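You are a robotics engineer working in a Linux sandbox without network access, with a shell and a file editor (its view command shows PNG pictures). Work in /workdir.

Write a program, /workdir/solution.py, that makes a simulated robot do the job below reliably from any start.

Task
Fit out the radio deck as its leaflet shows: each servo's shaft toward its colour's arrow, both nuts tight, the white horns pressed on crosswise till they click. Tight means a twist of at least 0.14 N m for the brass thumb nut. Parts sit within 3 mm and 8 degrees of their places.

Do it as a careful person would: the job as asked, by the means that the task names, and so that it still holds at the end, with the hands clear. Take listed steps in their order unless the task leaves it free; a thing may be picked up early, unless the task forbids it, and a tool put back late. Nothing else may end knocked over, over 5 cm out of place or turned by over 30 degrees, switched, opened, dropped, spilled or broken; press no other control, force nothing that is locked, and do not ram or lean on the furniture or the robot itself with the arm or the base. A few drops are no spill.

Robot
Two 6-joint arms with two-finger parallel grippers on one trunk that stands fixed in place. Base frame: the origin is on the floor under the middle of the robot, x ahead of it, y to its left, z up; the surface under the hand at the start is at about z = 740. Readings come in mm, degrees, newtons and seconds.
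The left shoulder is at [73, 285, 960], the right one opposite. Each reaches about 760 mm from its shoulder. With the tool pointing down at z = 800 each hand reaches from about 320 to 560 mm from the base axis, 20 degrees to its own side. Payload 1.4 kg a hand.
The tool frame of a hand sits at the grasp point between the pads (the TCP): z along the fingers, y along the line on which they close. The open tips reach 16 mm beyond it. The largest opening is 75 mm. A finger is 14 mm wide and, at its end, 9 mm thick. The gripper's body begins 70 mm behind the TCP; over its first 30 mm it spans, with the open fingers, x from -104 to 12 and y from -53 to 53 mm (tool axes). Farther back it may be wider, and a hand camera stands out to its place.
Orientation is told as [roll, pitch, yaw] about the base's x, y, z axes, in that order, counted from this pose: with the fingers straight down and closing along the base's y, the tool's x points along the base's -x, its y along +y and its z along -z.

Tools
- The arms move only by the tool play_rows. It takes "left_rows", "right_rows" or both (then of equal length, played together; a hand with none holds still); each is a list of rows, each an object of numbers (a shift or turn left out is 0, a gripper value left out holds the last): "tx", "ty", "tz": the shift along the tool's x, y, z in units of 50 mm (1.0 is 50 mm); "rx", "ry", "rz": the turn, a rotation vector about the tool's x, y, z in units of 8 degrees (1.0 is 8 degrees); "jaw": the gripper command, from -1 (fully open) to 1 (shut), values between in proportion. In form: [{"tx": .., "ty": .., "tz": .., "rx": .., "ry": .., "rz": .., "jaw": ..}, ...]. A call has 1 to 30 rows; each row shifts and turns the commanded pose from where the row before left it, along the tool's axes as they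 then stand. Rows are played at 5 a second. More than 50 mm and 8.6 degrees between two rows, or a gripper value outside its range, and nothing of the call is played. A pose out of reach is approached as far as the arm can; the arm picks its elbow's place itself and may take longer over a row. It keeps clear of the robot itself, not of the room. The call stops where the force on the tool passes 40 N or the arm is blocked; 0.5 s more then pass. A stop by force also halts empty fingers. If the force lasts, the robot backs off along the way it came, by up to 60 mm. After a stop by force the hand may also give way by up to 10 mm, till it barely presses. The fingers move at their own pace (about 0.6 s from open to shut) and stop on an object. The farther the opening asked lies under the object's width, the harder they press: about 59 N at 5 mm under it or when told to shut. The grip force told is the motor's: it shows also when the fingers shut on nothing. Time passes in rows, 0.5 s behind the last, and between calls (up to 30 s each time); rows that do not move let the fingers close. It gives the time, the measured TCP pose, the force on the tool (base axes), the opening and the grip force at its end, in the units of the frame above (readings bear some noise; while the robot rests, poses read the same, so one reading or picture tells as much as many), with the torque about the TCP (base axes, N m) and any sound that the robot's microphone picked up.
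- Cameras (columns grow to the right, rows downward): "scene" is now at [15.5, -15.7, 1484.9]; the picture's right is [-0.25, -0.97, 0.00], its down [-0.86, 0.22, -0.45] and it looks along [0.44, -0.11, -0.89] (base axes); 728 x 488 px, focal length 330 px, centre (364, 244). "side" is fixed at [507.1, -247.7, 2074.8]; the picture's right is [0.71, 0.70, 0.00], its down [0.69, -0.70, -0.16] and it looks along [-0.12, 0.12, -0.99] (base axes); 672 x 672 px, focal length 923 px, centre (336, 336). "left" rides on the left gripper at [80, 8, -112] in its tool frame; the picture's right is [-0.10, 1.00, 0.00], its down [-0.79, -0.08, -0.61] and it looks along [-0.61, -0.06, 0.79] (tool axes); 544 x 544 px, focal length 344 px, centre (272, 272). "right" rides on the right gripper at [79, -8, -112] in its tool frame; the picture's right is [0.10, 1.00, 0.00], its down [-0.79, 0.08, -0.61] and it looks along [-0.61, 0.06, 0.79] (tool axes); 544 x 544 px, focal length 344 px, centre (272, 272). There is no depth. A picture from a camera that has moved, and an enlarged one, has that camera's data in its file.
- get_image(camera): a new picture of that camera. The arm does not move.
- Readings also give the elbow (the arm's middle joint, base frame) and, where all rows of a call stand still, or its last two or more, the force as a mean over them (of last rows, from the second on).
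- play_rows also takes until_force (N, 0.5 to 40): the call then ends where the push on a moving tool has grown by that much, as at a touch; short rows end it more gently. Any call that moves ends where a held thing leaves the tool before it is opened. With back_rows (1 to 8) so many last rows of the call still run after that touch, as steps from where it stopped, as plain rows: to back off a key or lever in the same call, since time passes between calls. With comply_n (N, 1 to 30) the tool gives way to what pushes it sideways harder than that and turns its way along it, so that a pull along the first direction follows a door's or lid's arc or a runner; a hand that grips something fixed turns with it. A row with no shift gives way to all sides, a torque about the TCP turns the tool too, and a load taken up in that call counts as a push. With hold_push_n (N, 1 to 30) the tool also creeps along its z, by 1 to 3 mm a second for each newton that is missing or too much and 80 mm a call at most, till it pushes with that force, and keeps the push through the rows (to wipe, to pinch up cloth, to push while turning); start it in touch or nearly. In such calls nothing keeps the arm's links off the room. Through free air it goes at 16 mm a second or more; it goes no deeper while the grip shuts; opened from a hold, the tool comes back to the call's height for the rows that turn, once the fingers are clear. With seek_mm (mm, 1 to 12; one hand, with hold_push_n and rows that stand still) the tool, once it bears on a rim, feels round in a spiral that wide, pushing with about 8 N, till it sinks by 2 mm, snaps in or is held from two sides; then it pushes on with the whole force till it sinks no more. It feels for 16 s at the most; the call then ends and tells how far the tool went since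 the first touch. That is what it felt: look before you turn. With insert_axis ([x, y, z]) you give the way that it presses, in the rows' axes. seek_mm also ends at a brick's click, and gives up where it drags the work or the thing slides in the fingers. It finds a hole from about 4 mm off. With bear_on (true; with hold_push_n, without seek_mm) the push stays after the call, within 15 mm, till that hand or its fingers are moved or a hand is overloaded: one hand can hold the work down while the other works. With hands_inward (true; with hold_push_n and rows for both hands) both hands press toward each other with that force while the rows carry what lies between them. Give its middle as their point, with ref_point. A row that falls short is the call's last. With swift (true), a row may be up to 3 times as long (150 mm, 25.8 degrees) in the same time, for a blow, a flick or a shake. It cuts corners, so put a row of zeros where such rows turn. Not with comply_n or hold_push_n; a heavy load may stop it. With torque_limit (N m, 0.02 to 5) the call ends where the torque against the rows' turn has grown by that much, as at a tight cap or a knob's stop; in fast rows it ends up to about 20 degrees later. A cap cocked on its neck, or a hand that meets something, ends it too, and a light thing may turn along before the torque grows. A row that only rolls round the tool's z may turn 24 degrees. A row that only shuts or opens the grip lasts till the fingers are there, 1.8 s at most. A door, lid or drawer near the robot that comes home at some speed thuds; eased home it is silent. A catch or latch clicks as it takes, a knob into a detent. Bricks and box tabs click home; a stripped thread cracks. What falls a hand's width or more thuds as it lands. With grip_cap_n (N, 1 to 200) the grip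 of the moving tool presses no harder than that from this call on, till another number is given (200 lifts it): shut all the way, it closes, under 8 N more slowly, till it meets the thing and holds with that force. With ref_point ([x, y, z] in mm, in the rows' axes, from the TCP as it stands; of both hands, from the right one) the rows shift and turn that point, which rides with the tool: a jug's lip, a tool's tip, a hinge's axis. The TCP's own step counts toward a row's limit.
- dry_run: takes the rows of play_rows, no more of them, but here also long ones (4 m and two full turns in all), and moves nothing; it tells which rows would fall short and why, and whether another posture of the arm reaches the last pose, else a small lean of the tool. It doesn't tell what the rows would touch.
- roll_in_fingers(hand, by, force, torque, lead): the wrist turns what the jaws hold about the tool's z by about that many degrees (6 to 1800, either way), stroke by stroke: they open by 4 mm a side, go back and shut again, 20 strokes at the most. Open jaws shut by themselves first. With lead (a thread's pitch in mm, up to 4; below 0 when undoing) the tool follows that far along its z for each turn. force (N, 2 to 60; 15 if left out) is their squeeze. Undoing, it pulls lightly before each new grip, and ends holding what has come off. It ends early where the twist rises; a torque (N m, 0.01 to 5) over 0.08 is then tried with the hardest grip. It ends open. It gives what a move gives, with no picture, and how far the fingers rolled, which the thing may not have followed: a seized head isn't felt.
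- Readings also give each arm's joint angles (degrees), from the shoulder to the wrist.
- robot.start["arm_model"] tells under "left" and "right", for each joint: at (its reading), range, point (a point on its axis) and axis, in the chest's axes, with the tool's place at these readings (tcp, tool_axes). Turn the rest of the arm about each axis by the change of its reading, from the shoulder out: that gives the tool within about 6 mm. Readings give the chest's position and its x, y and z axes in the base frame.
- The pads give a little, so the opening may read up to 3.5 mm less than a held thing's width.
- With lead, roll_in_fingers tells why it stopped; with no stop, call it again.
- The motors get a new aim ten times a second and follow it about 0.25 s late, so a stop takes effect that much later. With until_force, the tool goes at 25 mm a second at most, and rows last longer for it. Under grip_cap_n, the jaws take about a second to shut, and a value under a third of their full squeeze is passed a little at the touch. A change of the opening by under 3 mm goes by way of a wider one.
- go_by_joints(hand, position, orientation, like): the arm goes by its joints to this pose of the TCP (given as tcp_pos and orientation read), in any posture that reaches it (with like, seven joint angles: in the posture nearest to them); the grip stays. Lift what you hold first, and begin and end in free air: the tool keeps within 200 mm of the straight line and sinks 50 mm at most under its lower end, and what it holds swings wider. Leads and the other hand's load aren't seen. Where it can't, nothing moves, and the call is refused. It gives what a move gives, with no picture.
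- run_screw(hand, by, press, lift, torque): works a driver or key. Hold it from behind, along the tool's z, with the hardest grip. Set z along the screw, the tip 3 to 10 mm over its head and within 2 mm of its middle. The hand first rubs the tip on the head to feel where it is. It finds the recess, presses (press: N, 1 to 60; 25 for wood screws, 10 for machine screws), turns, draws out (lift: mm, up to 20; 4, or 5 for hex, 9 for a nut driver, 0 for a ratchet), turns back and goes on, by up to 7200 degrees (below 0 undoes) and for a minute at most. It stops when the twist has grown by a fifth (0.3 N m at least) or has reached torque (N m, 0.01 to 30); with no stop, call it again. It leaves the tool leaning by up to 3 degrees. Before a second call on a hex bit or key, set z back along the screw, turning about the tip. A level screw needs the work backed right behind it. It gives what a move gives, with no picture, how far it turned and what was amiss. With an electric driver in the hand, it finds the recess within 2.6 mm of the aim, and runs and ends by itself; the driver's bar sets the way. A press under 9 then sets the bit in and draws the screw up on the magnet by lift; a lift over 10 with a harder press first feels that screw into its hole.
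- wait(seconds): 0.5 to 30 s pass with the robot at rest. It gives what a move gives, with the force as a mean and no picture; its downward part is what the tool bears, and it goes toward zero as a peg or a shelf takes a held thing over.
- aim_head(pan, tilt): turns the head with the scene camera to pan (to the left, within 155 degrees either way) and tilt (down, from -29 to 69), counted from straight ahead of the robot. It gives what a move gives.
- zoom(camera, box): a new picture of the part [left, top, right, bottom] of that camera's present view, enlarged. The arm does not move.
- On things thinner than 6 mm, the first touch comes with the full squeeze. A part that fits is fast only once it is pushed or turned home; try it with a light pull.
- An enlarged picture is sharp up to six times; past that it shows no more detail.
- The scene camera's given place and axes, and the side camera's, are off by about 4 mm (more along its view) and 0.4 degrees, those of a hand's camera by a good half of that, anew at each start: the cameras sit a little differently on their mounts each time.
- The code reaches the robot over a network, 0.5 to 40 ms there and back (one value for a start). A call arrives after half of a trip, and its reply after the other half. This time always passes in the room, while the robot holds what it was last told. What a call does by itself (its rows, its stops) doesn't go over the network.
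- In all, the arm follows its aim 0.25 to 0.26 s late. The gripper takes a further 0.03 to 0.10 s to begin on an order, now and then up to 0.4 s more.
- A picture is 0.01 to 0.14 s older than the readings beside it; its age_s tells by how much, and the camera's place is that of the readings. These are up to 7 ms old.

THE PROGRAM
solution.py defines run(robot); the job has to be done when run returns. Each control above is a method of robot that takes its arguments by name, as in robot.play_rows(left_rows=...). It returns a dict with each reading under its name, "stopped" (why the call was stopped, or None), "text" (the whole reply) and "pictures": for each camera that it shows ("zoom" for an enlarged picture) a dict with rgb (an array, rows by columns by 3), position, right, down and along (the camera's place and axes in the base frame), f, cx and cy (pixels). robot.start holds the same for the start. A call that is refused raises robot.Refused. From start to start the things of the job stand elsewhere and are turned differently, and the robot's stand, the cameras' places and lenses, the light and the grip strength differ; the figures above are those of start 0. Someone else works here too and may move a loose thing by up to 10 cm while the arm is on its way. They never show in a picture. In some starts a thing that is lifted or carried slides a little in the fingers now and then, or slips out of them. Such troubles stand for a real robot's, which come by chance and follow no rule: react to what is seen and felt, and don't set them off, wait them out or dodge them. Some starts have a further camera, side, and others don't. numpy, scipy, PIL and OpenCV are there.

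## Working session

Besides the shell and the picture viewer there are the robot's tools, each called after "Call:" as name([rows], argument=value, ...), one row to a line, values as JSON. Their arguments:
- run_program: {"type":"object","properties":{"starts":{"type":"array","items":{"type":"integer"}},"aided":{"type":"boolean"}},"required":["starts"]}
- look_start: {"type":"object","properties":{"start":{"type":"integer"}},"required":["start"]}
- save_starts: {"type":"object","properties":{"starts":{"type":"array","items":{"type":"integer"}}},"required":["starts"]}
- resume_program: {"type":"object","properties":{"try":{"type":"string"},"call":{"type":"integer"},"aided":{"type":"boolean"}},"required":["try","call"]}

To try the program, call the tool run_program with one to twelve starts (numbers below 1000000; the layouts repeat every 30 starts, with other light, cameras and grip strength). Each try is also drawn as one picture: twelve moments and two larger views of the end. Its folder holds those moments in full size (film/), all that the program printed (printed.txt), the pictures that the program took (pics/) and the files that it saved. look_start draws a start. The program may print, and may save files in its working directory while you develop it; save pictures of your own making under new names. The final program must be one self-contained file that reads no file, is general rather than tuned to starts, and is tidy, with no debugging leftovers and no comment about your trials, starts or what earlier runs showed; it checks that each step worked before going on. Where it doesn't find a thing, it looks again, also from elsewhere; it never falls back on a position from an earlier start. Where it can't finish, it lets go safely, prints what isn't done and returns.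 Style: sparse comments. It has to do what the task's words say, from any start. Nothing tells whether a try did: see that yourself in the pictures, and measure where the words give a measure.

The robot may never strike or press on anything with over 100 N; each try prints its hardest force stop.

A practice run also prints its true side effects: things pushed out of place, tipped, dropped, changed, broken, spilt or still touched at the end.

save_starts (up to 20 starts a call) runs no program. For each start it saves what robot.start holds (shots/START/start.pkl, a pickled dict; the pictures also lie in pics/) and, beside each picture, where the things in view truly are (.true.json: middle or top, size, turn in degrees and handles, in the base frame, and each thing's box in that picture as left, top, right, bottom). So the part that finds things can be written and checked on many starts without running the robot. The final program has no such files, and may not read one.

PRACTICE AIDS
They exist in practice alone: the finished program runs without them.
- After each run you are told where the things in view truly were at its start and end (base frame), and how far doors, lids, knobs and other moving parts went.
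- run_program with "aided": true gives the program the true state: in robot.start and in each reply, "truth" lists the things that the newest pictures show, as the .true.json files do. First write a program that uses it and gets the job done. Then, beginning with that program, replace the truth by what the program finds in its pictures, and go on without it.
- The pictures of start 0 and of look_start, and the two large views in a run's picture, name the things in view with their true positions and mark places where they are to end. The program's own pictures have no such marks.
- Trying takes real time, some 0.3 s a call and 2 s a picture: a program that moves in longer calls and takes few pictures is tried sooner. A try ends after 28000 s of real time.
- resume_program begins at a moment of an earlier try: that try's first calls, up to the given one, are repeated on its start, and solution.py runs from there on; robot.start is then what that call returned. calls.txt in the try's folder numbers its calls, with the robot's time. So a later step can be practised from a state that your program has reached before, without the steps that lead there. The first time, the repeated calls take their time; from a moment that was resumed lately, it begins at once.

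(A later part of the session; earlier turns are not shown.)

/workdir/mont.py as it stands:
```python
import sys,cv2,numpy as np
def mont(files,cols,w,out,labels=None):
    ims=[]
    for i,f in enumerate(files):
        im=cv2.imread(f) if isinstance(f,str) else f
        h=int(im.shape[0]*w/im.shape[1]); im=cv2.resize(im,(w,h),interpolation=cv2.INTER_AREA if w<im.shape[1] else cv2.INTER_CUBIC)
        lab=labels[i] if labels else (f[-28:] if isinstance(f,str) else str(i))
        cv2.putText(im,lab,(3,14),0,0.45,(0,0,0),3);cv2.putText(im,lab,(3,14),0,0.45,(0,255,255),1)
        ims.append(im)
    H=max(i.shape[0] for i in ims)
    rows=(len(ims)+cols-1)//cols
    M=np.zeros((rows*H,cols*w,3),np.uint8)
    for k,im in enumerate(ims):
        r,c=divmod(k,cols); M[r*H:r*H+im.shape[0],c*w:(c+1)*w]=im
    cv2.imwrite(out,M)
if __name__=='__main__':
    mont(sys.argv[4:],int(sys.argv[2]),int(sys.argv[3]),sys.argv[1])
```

View /workdir/tmp/m1.png

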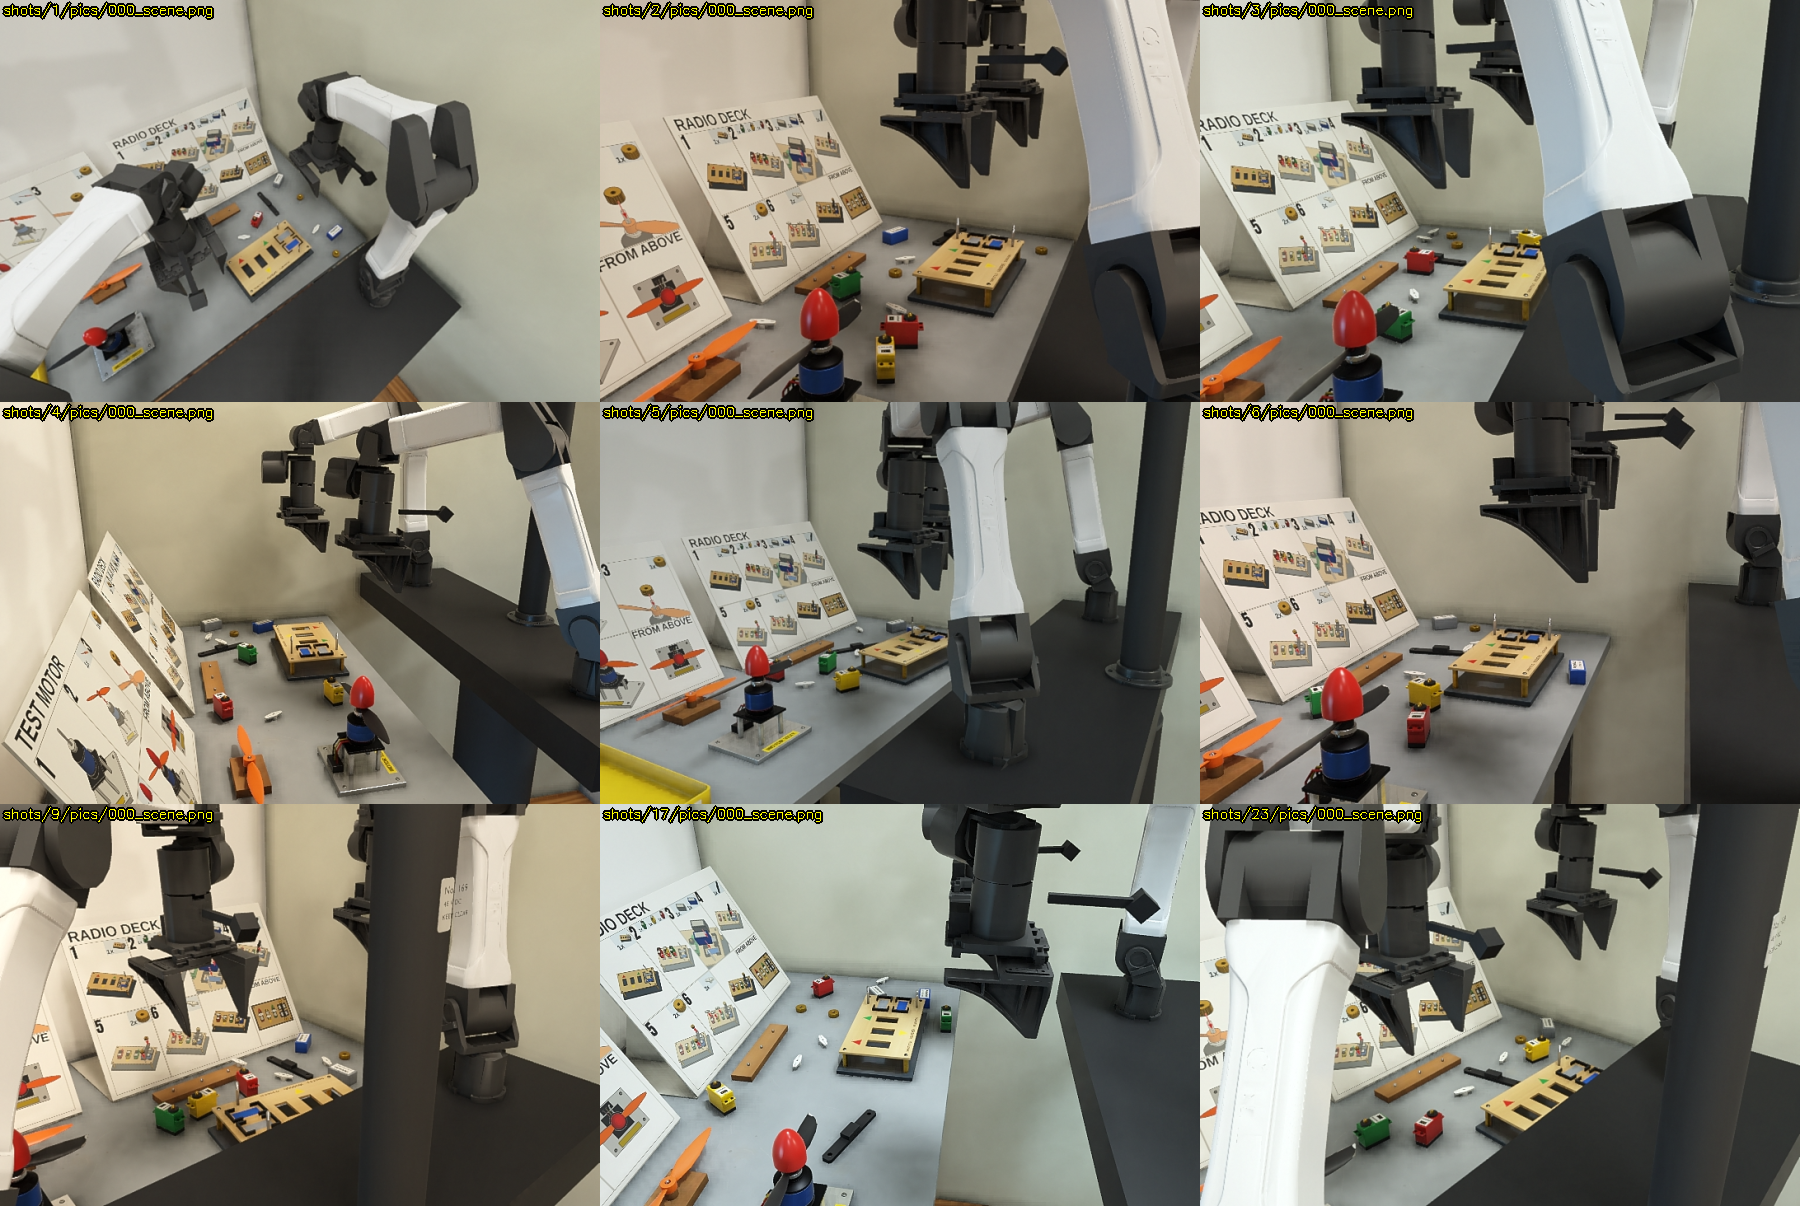

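View /workdir/tmp/m2.png

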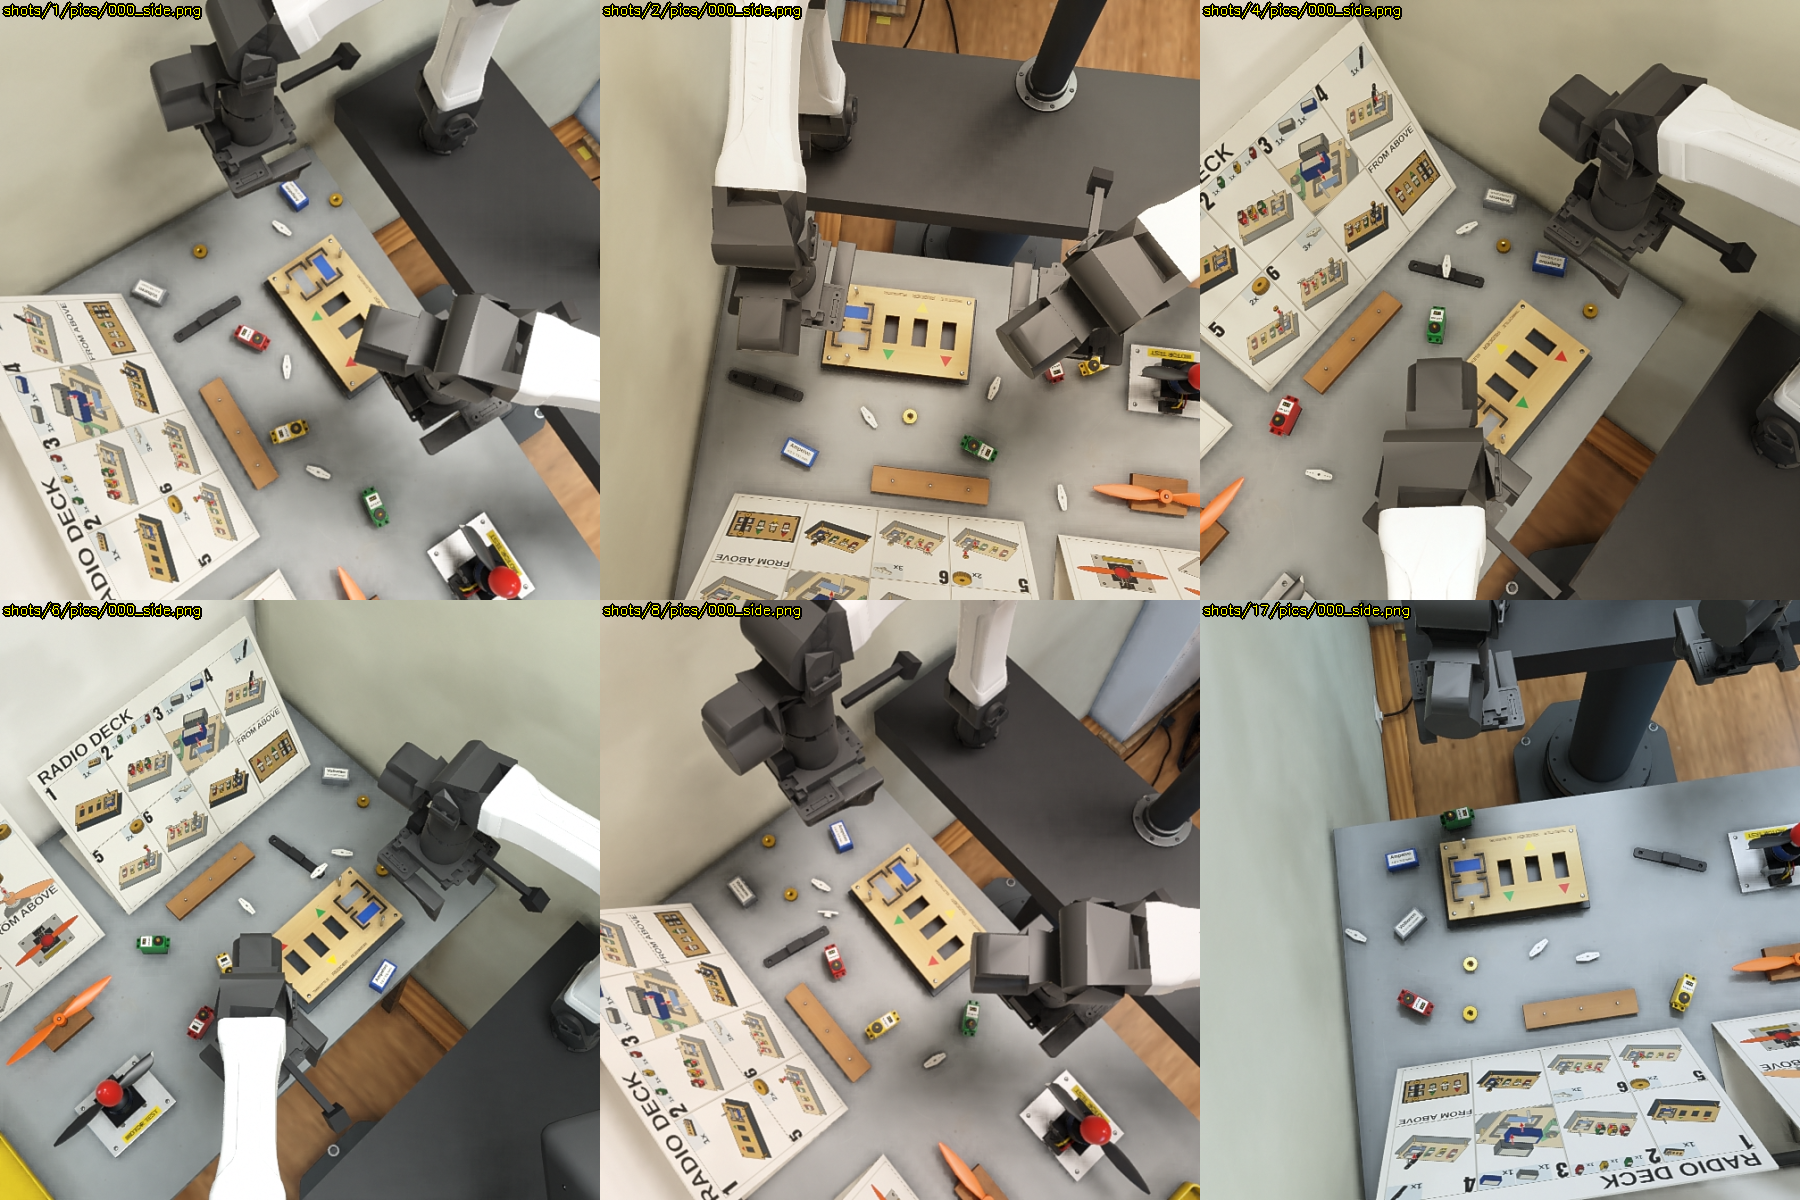

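```bash
cd /workdir; cat > solution.py <<'E'
import numpy as np
def run(robot):
    print([a for a in dir(robot) if not a.startswith('_')])
    for box in ([70,110,260,300],[180,110,350,280],[120,220,350,380],[370,255,530,390],[230,260,430,480]):
        r=robot.zoom(camera='scene',box=box)
        print(r['text']); p=r['pictures']['zoom']; print({k:(v if k!='rgb' else v.shape) for k,v in p.items()})
    for box in ([170,540,420,672],[420,540,672,672],[240,300,430,440],[130,400,350,540],[330,400,560,560]):
        r=robot.zoom(camera='side',box=box)
    r=robot.get_image(camera='right'); print(r['text'], r.keys())
    r=robot.play_rows(right_rows=[{'tz':0.4}]*3); print(r['text'], r.keys(), r['pictures'].keys())
    r=robot.dry_run(right_rows=[{'tz':1.0}]*6); print(r['text'], r.keys())
    r=robot.wait(seconds=0.5); print(r['text'], r.keys())
E
```

```text
(no output)
```

Call:
run_program(starts=[2], aided=true)

```text
start 2: the program ran to its end; ended at 2 s after 14 calls; force stops 0; side effects: none; picture: runs/003_start2/film.png
truly, at the start (base frame, mm): plywood deck middle [325.0, -170.0, 781.0], turned -90.0 degrees; red servo middle [347.0, 59.0, 763.0], turned 114.0 degrees; yellow servo middle [338.0, 126.0, 763.0], turned -152.0 degrees; green servo middle [480.0, -37.0, 763.0], turned 160.0 degrees; blue radio battery middle [515.0, -293.0, 752.0], turned 71.0 degrees; grey receiver middle [323.0, -331.0, 752.0], turned -20.0 degrees; black clamp strap middle [426.0, -360.0, 747.0], turned 169.0 degrees; white servo horn middle [535.0, 92.0, 745.0], turned 16.0 degrees; white servo horn middle [454.0, -200.0, 745.0], turned 43.0 degrees; white servo horn middle [390.0, -20.0, 745.0], turned 162.0 degrees; brass thumb nut middle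 [246.0, -346.0, 745.0], turned -125.0 degrees; brass thumb nut middle [446.0, -140.0, 745.0], turned -19.0 degrees; red nose cone middle [350.0, 240.0, 871.0], turned -90.0 degrees; broken black propeller middle [350.0, 250.0, 843.0], turned -90.0 degrees; horn holder middle [540.0, -100.0, 748.0], turned -90.0 degrees; orange propeller middle [515.0, 230.0, 771.0], turned -90.0 degrees
truly, at the end (base frame, mm): plywood deck middle [325.0, -170.0, 781.0], turned -90.0 degrees; red servo middle [347.0, 59.0, 763.0], turned 114.0 degrees; yellow servo middle [338.0, 126.0, 763.0], turned -152.0 degrees; green servo middle [480.0, -37.0, 763.0], turned 160.0 degrees; blue radio battery middle [515.0, -293.0, 752.0], turned 71.0 degrees; grey receiver middle [323.0, -331.0, 752.0], turned -20.0 degrees; black clamp strap middle [426.0, -360.0, 747.0], turned 169.0 degrees; white servo horn middle [535.0, 92.0, 745.0], turned 16.0 degrees; white servo horn middle [454.0, -200.0, 745.0], turned 43.0 degrees; white servo horn middle [390.0, -20.0, 745.0], turned 162.0 degrees; brass thumb nut middle [246.0, -346.0, 745.0], turned -125.0 degrees; brass thumb nut middle [446.0, -140.0, 745.0], turned -19.0 degrees; red nose cone middle [350.0, 240.0, 871.0], turned -90.0 degrees; broken black propeller middle [350.0, 250.0, 843.0], turned -90.0 degrees; horn holder middle [540.0, -100.0, 748.0], turned -90.0 degrees; orange propeller middle [515.0, 230.0, 771.0], turned -90.0 degrees
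: [273.8, 9.6, 967.3]
left_orientation: [-0.1, -0.4, -0.2]
left_ft_force: [0.3, -0.3, -0.1]
left_wrist_torque: [0.03, -0.01, 0.0]
left_grip_width: 75.0
left_gripper_force: 0.0
left_joint angles: [48.5, 25.8, 0.0, 75.6, 78.3, 90.2, 48.3]
left_elbow: [147.9, 199.0, 1199.5]
right_tcp_pos: [271.7, -286.9, 907.8]
right_orientation: [0.4, -0.3, -0.1]
right_ft_force: [0.3, -0.2, 0.6]
right_wrist_torque: [-0.02, 0.02, -0.01]
right_grip_width: 75.0
right_gripper_force: 0.0
right_joint angles: [2.7, -1.3, 0.0, 122.5, 58.5, 89.7, 2.8]
right_elbow: [74.5, -299.4, 1222.9]
right joints allow a turn about the tool's z of: [120.0, -130.0]
chest position: [-0.0, 0.1, 960.0]
chest axes: [[1.0, 0.0, 0.0], [0.0, 1.0, 0.0], [0.0, 0.0, 1.0]] dict_keys(['stopped', 'text', 'time_s', 'left_tcp_pos', 'left_orientation', 'left_ft_force', 'left_wrist_torque', 'left_grip_width', 'left_gripper_force', 'left_joint angles', 'left_elbow', 'right_tcp_pos', 'right_orientation', 'right_ft_force', 'right_wrist_torque', 'right_grip_width', 'right_gripper_force', 'right_joint angles', 'right_elbow', "right joints allow a turn about the tool's z of", 'chest position', 'chest axes', 'truth', 'pictures']) dict_keys([])
every row is in reach dict_keys(['stopped', 'text', 'every row is in reach', 'truth', 'pictures'])
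time_s: 2.5
left_tcp_pos: [273.8, 9.6, 967.3]
left_orientation: [-0.1, -0.4, -0.2]
left_ft_force: [0.0, -0.5, -0.1]
left_mean force: [0.13, 0.07, -0.11]
left_wrist_torque: [-0.02, 0.01, -0.03]
left_grip_width: 75.0
left_gripper_force: 0.1
left_joint angles: [48.5, 25.8, 0.0, 75.6, 78.3, 90.2, 48.3]
left_elbow: [147.9, 199.0, 1199.5]
right_tcp_pos: [271.5, -286.8, 907.8]
right_orientation: [0.4, -0.3, -0.1]
right_ft_force: [-1.2, -0.4, 0.0]
right_mean force: [0.19, -0.27, 0.4]
right_wrist_torque: [0.04, 0.01, 0.0]
right_grip_width: 75.0
right_gripper_force: 0.1
right_joint angles: [2.7, -1.3, 0.0, 122.5, 58.5, 89.7, 2.8]
right_elbow: [74.5, -299.4, 1222.9]
chest position: [-0.0, 0.1, 960.0]
chest axes: [[1.0, 0.0, 0.0], [0.0, 1.0, 0.0], [0.0, 0.0, 1.0]] dict_keys(['stopped', 'text', 'time_s', 'left_tcp_pos', 'left_orientation', 'left_ft_force', 'left_mean force', 'left_wrist_torque', 'left_grip_width', 'left_gripper_force', 'left_joint angles', 'left_elbow', 'right_tcp_pos', 'right_orientation', 'right_ft_force', 'right_mean force', 'right_wrist_torque', 'right_grip_width', 'right_gripper_force', 'right_joint angles', 'right_elbow', 'chest position', 'chest axes', 'truth', 'pictures'])
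```

```bash
cd /workdir; ls -R runs/003_start2; cat runs/003_start2/calls.txt; head -c 2500 runs/003_start2/printed.txt; cd runs/003_start2/pics; python3 /workdir/mont.py /workdir/tmp/m1.png 2 900 $(ls *zoom*.png | head -4)
```

```text
runs/003_start2:
calls.txt
film
film.png
pics
printed.txt
solution.py

runs/003_start2/film:
00_0s.png
01_0s.png
02_0s.png
03_0s.png
04_0s.png
05_0s.png
06_2s.png
07_2s.png
08_2s.png
09_2s.png
10_2s.png
11_2s.png

runs/003_start2/pics:
000_left.json
000_left.png
000_right.json
000_right.png
000_scene.json
000_scene.png
000_side.json
000_side.png
001_zoom.json
001_zoom.png
002_zoom.json
002_zoom.png
003_zoom.json
003_zoom.png
004_zoom.json
004_zoom.png
005_zoom.json
005_zoom.png
006_zoom.json
006_zoom.png
007_zoom.json
007_zoom.png
008_zoom.json
008_zoom.png
009_zoom.json
009_zoom.png
010_zoom.json
010_zoom.png
011_right.json
011_right.png
1 0.1 s zoom
2 0.1 s zoom
3 0.1 s zoom
4 0.2 s zoom
5 0.2 s zoom
6 0.2 s zoom
7 0.2 s zoom
8 0.3 s zoom
9 0.3 s zoom
10 0.3 s zoom
11 0.3 s get_image
12 1.5 s play_rows
13 1.5 s dry_run
14 2.5 s wait
['Refused', 'start']
2.57 times; it has an f, cx and cy of its own
{'position': array([ 100.2,  623.6, 1093.5]), 'right': array([-0.9178, -0.397 ,  0.    ]), 'down': array([-0.1043,  0.2412, -0.9648]), 'along': array([ 0.383 , -0.8856, -0.2628]), 'f': 1721.8, 'cx': 875.1, 'cy': 344.2, 'age_s': 0.088, 'rgb': (488, 728, 3)}
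2.87 times; it has an f, cx and cy of its own
{'position': array([ 100.2,  623.6, 1093.5]), 'right': array([-0.9178, -0.397 ,  0.    ]), 'down': array([-0.1043,  0.2412, -0.9648]), 'along': array([ 0.383 , -0.8856, -0.2628]), 'f': 1924.4, 'cx': 648.2, 'cy': 384.7, 'age_s': 0.108, 'rgb': (488, 728, 3)}
3.05 times; it has an f, cx and cy of its own
{'position': array([ 100.2,  623.6, 1093.5]), 'right': array([-0.9178, -0.397 ,  0.    ]), 'down': array([-0.1043,  0.2412, -0.9648]), 'along': array([ 0.383 , -0.8856, -0.2628]), 'f': 2044.7, 'cx': 757.5, 'cy': 73.2, 'age_s': 0.104, 'rgb': (488, 728, 3)}
3.61 times; it has an f, cx and cy of its own
{'position': array([ 100.2,  623.6, 1093.5]), 'right': array([-0.9178, -0.397 ,  0.    ]), 'down': array([-0.1043,  0.2412, -0.9648]), 'along': array([ 0.383 , -0.8856, -0.2628]), 'f': 2423.3, 'cx': 53.1, 'cy': -39.8, 'age_s': 0.101, 'rgb': (488, 728, 3)}
2.22 times; it has an f, cx and cy of its own
{'position': array([ 100.2,  623.6, 1093.5]), 'right': array([-0.9178, -0.397 ,  0.    ]), 'down': array([-0.1043,  0.2412, -0.9648]), 'along': array([ 0.383 , -0.8856, -0.2628]), 'f': 1487.0, 'cx': 439.4, 'cy': -35.5, 'age_s': 0.077, 'rgb': (488, 728, 3)}
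taken dict_keys(['stopped', 'text', 'taken', 'truth', 'pictures'])
time_s: 1.5
left_tcp_pos: [273.8, 9.6, 967.3]
left_orientation: [-0.1, -0.4, -0.2]
left_ft_force: [0.3, -0.3, -0.1]
left_wrist_torque: [0.03, -0.01, 0.0]
left_grip_width: 75.0
left_gripper_force: 0.0
left_joint angles: [48.5, 25.8, 0.0, 75.6, 78.3, 90.2, 48.3]
left_elbow: [147.9, 199.0, 1199.5]
right_tcp_pos: [271.7, -286.9, 907.8]
right_orientation: [0.4, -0.3, -0.1]
right_ft_force: [0.3, -0.2, 0.6]
right_wrist_torque: [-0.02, 0.02, -0.01]
right_grip_width: 75.0
right_gripper_force: 0.0
right_joint angles: [2.7, -1.3, 0.0, 122.5, 58.5, 89.7, 2.8]
right_elbow: [74.5, -299.4, 1222.9]
right joints allow a turn about the tool's z of: [120.0, -130.0]
chest position: [-0.0, 0.1, 960.0]
chest axes: [[1.0, 0.0, 0.0], [0.0, 1.0, 0.0], [0.0, 0.0, 1.0]] dict_keys(['stopped', 'text', 'time_s', 'left_tcp_pos', 'left_orientation', 'left_ft_force', 'left_wrist_torque', 'left_grip_width', 'left_grippe
```

View /workdir/tmp/m1.png

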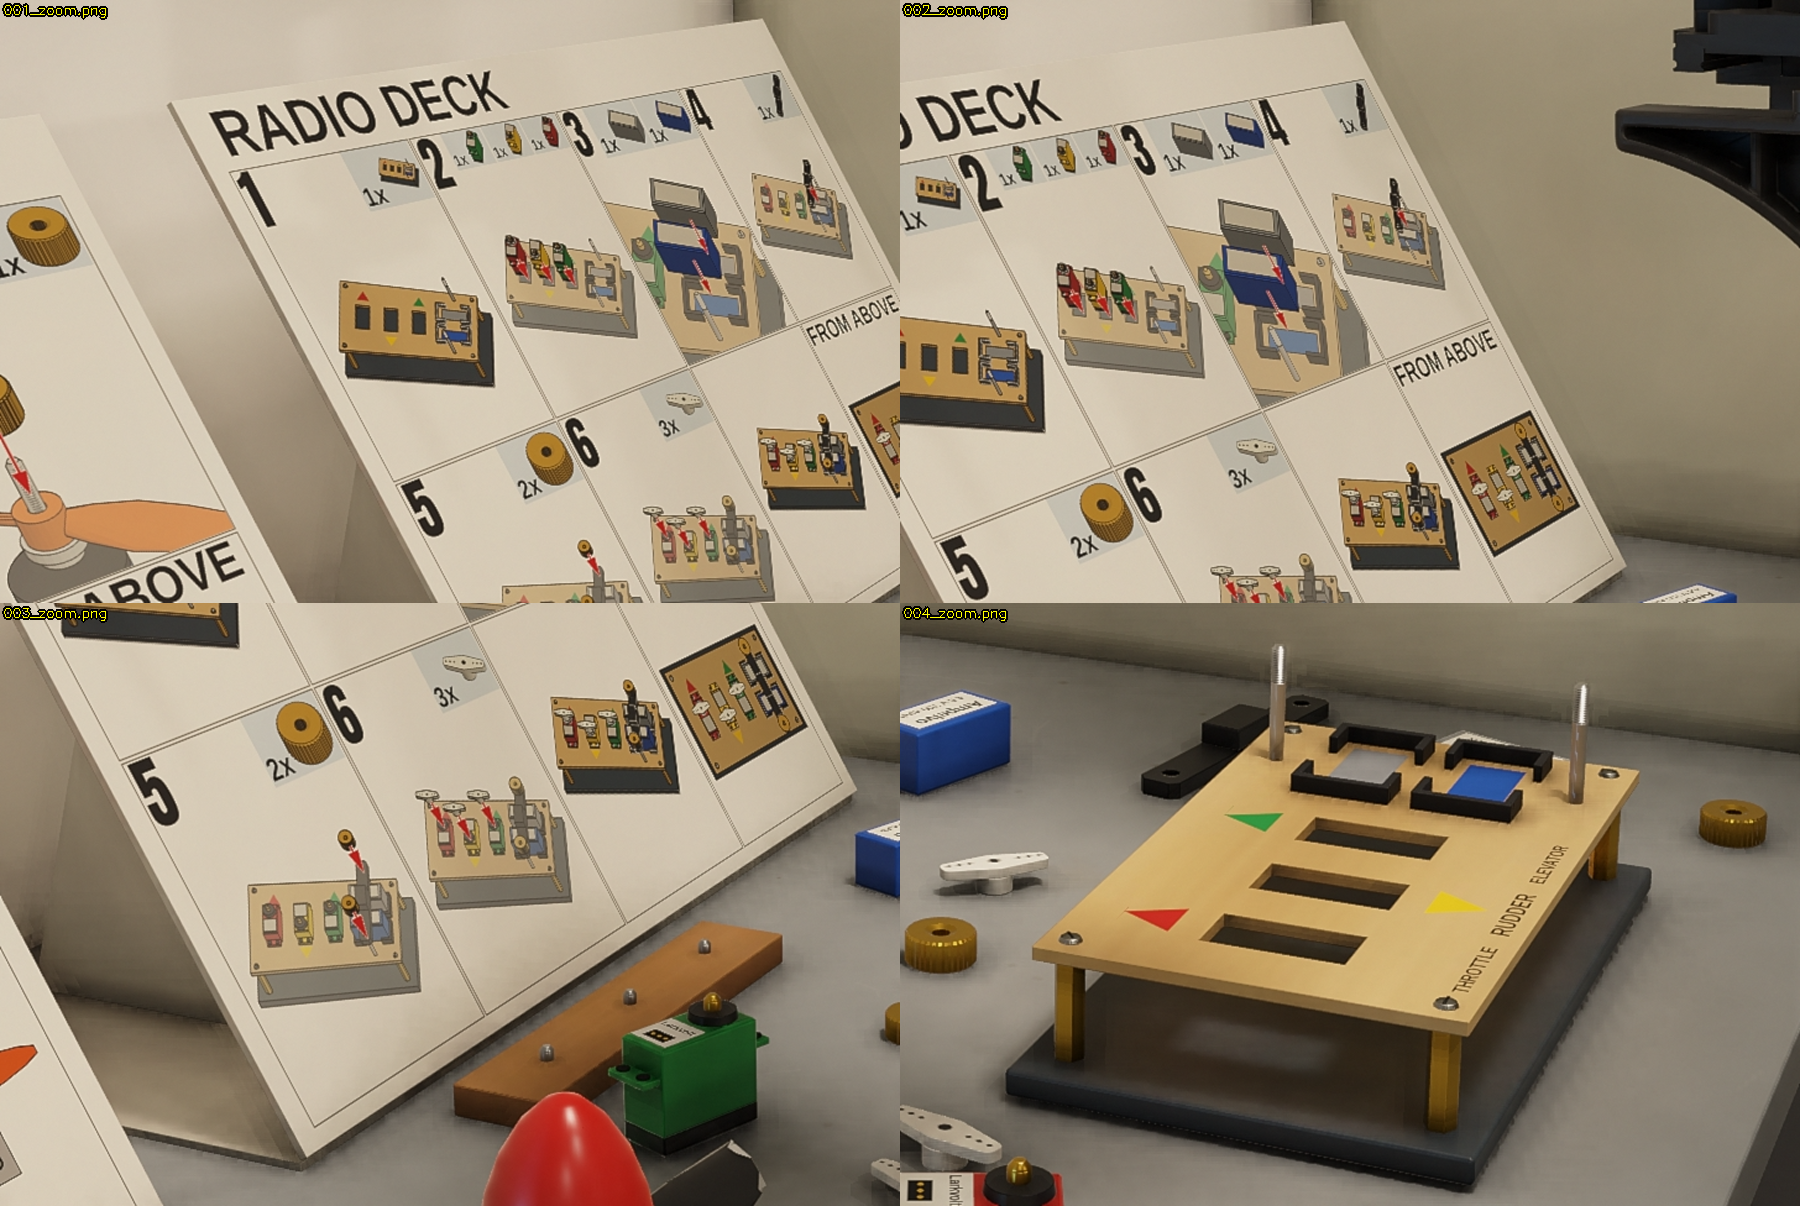

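```bash
cd /workdir; cd runs/003_start2/pics; python3 /workdir/mont.py /workdir/tmp/m1.png 3 660 005_zoom.png 006_zoom.png 008_zoom.png 009_zoom.png 010_zoom.png 011_right.png; cd /workdir; cat shots/2/pics/000_side.true.json | head -c 1500
```

```text
{"time_s": 0.0, "things": [{"name": "plywood deck", "centre": [325.0, -170.0, 781.0], "size": [224.0, 130.0, 82.0], "yaw": -90.0, "tilt": 0, "foot_top_z": [740.0, 822.0], "box": [247, 318, 422, 431]}, {"name": "red servo", "centre": [347.0, 59.0, 763.0], "size": [20.0, 54.0, 46.0], "yaw": 114.0, "tilt": 0, "foot_top_z": [740.0, 786.0], "box": [497, 405, 521, 430]}, {"name": "yellow servo", "centre": [338.0, 126.0, 763.0], "size": [20.0, 54.0, 46.0], "yaw": -152.0, "tilt": 0, "foot_top_z": [740.0, 786.0], "box": [535, 399, 571, 421]}, {"name": "green servo", "centre": [480.0, -37.0, 763.0], "size": [20.0, 54.0, 46.0], "yaw": 160.0, "tilt": 0, "foot_top_z": [740.0, 786.0], "box": [403, 486, 446, 518]}, {"name": "blue radio battery", "centre": [515.0, -293.0, 752.0], "size": [48.0, 24.0, 24.0], "yaw": 71.0, "tilt": 0, "foot_top_z": [740.0, 764.0], "box": [202, 489, 246, 524]}, {"name": "grey receiver", "centre": [323.0, -331.0, 752.0], "size": [48.0, 24.0, 24.0], "yaw": -20.0, "tilt": 0, "foot_top_z": [740.0, 764.0]}, {"name": "black clamp strap", "centre": [426.0, -360.0, 747.0], "size": [16.0, 116.0, 14.0], "yaw": 169.0, "tilt": 0, "foot_top_z": [740.0, 754.0], "box": [143, 414, 228, 450]}, {"name": "white servo horn", "centre": [535.0, 92.0, 745.0], "size": [36.0, 12.0, 10.0], "yaw": 16.0, "tilt": 0, "foot_top_z": [740.0, 749.0], "box": [511, 543, 523, 572]}, {"name": "white servo horn", "centre": [454.0, -200.0, 745.0], "size": [36.0, 12.0, 10.0], "yaw": 43.0, "tilt": 0, "fo
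```

View /workdir/tmp/m1.png

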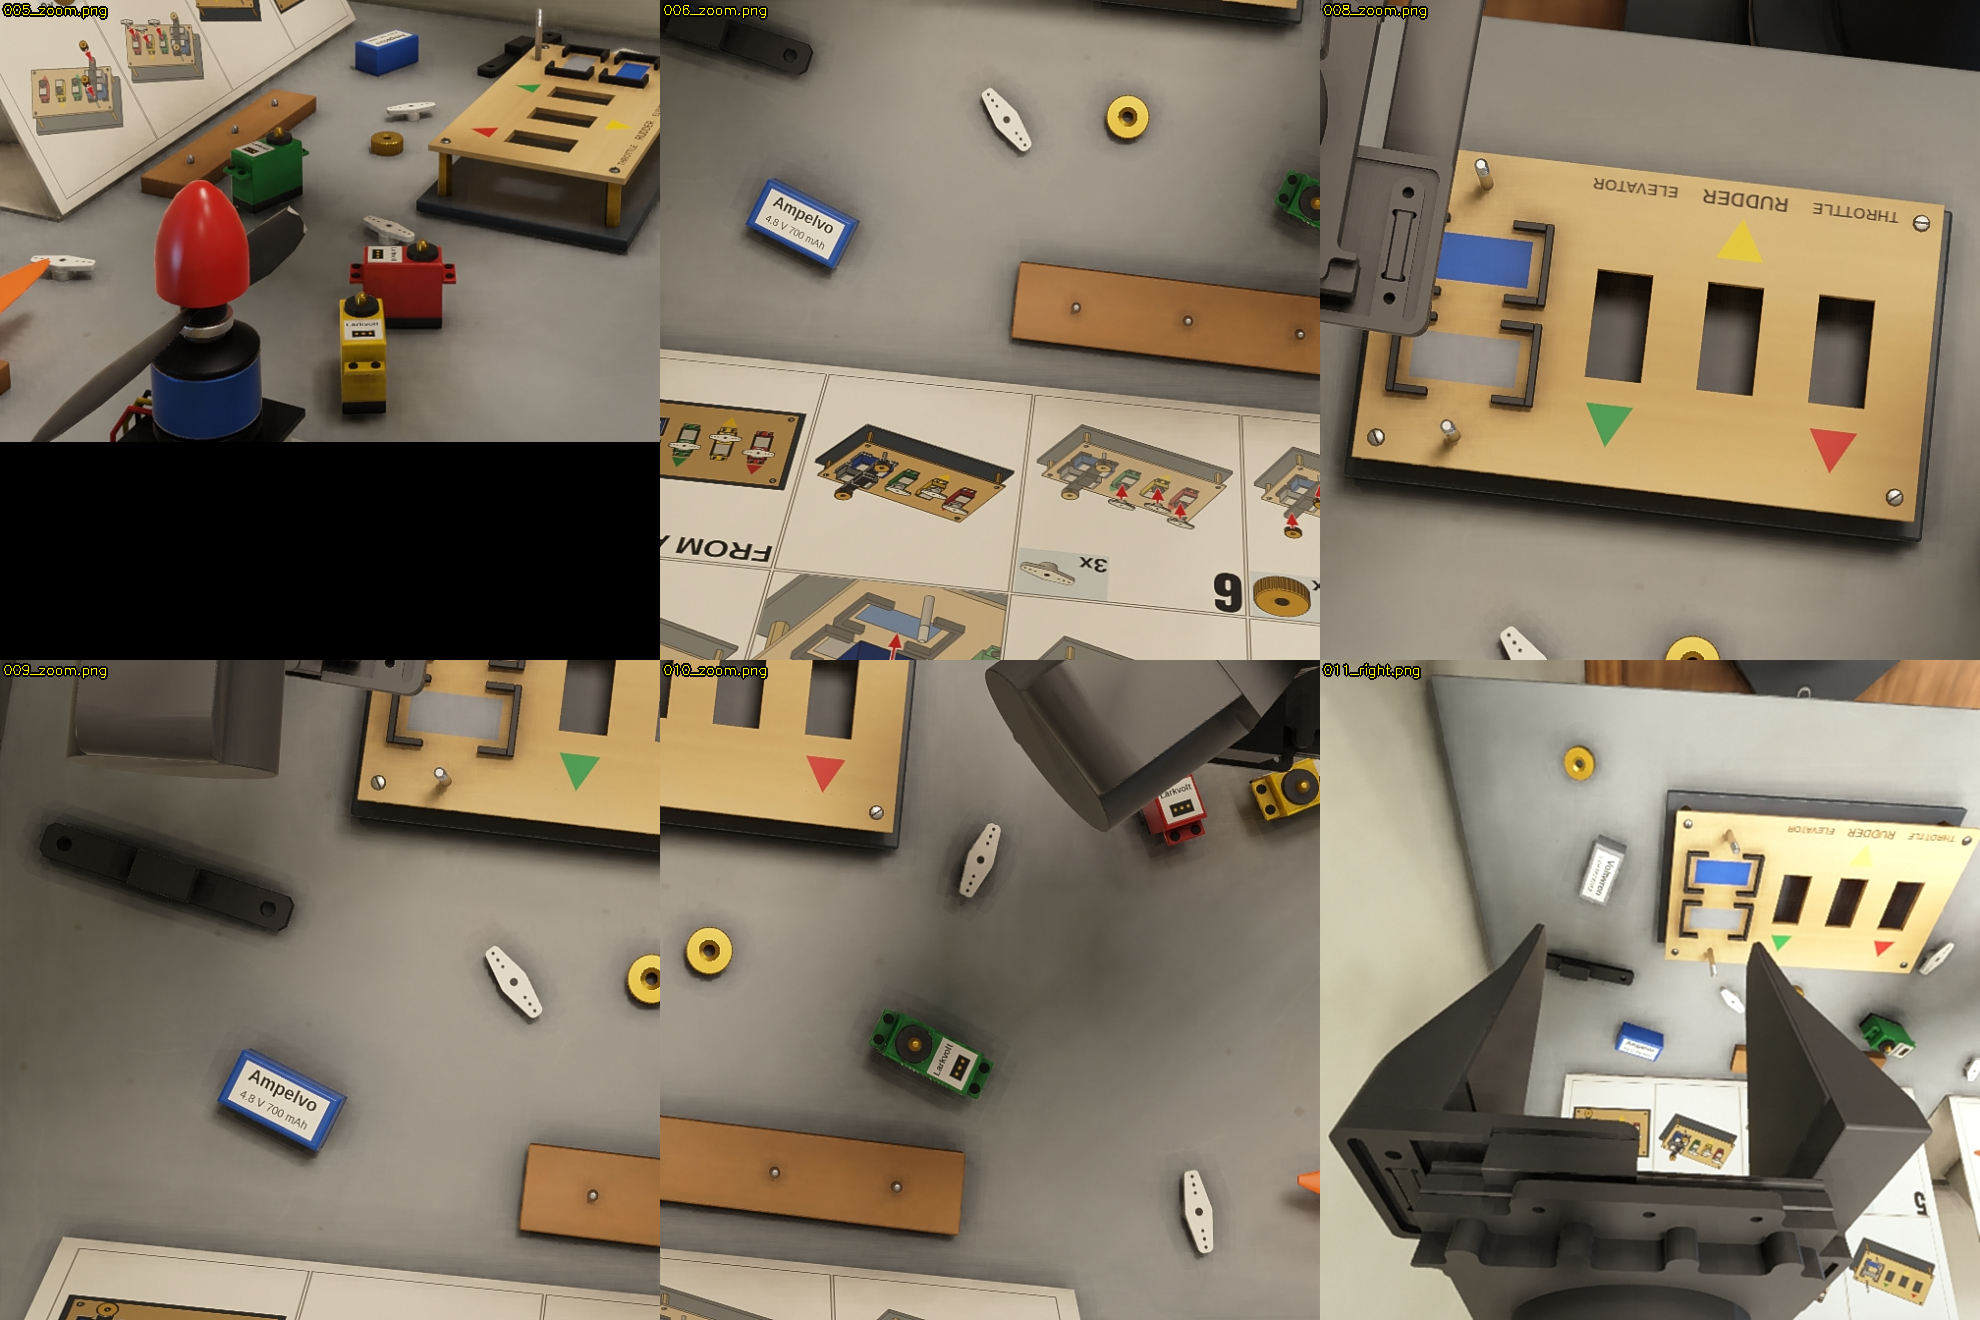

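View /workdir/runs/003_start2/film.png

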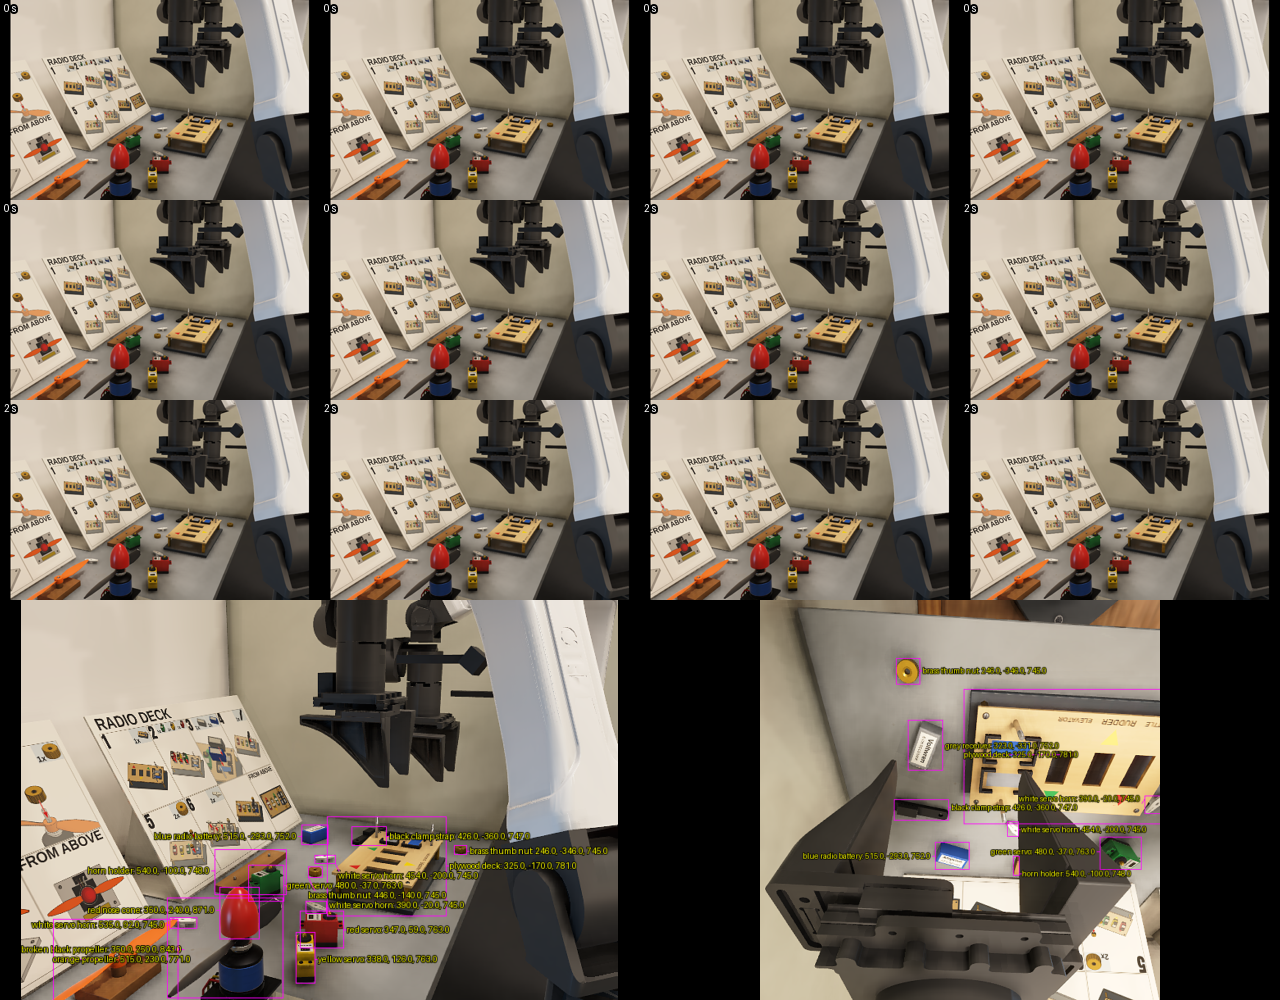

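```bash
cd /workdir; mkdir -p dev; cat > dev/base0.py <<'E'
import numpy as np, cv2, pickle, time
from scipy.spatial.transform import Rotation as Rot
R0=np.diag([-1.,1,-1])
def pose(p,rpy):
    T=np.eye(4); T[:3,:3]=Rot.from_euler('xyz',rpy,degrees=True).as_matrix()@R0; T[:3,3]=p; return T
def read(r,h): return pose(r[h+'_tcp_pos'],r[h+'_orientation'])
def rows_between(A,B,mm=40,deg=8,jaw=None):
    rv=Rot.from_matrix(A[:3,:3].T@B[:3,:3]).as_rotvec(degrees=True); d=B[:3,3]-A[:3,3]
    n=int(max(1,np.ceil(np.linalg.norm(d)/mm),np.ceil(np.linalg.norm(rv)/deg)))
    R=A[:3,:3]; dR=Rot.from_rotvec(rv/n,degrees=True).as_matrix(); rows=[]
    for i in range(n):
        t=R.T@d/n/50; w=rv/n/8
        row=dict(tx=float(t[0]),ty=float(t[1]),tz=float(t[2]),rx=float(w[0]),ry=float(w[1]),rz=float(w[2]))
        if jaw is not None: row['jaw']=jaw
        rows.append(row); R=R@dR
    return rows
class Arm:
    def __init__(s,robot,h): s.robot=robot; s.h=h; s.r=robot.start; s.cmd=read(s.r,h)
    def go(s,T,jaw=None,mm=40,deg=8,**k):
        rows=rows_between(s.cmd,T,mm,deg,jaw)
        for i in range(0,len(rows),30):
            s.r=s.robot.play_rows(**{s.h+'_rows':rows[i:i+30]},**k)
            if s.r['stopped']: print('STOP',s.r['stopped'])
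        s.cmd=T.copy(); return s.r
    def err(s):
        M=read(s.r,s.h); return np.round(np.r_[M[:3,3]-s.cmd[:3,3],Rot.from_matrix(M[:3,:3]@s.cmd[:3,:3].T).as_rotvec(degrees=True)],1)
E
cat > dev/e1.py <<'E'
def run(robot):
    t0=time.time()
    R=Arm(robot,'right'); L=Arm(robot,'left'); log=[]
    L.go(pose([300,330,1000],[0,0,0])); print(L.err())
    R.go(pose([330,-200,900],[0,0,0])); print(R.err())
    for i in range(3):
        R.go(R.cmd); print('zero',R.err(),R.r['right_ft_force'])
    for ax in range(3):
        for st in [1]*6+[-1]*8+[1]*2:
            T=R.cmd.copy(); T[ax,3]+=st; R.go(T); print(ax,st,R.r['right_tcp_pos'],R.err(),R.r['right_ft_force'])
    print('time',time.time()-t0); t0=time.time()
    poses=[([380,-170,880],[0,0,0]),([380,-170,950],[0,0,0]),([400,-100,860],[0,0,0]),([400,-240,860],[0,0,0]),
      ([340,-110,860],[0,0,90]),([340,-230,860],[0,0,-70]),([340,-120,920],[0,0,45]),([340,-220,920],[0,0,-45]),
      ([460,-170,900],[0,25,0]),([300,-170,900],[0,-20,0]),([380,-170,900],[20,0,0]),([380,-170,900],[-20,0,0]),
      ([520,-170,950],[0,0,0]),([380,-20,950],[0,0,50]),([380,-300,950],[0,0,-40]),([380,-170,880],[0,0,0])]
    for p,o in poses:
        R.go(pose(p,o)); print(p,o,R.err(),R.r['right_joint angles'],R.r['right_ft_force'])
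        r=robot.get_image(camera='right'); log.append(('right',R.r,r['pictures']['right']))
    R.go(pose([250,-370,1020],[0,0,0]))
    for box in ([240,315,352,427],[320,320,432,432]): robot.zoom(camera='side',box=box)
    print('time',time.time()-t0)
    pickle.dump(log,open('log.pkl','wb'))
E
cat dev/base0.py dev/e1.py > solution.py
```

```text
(no output)
```

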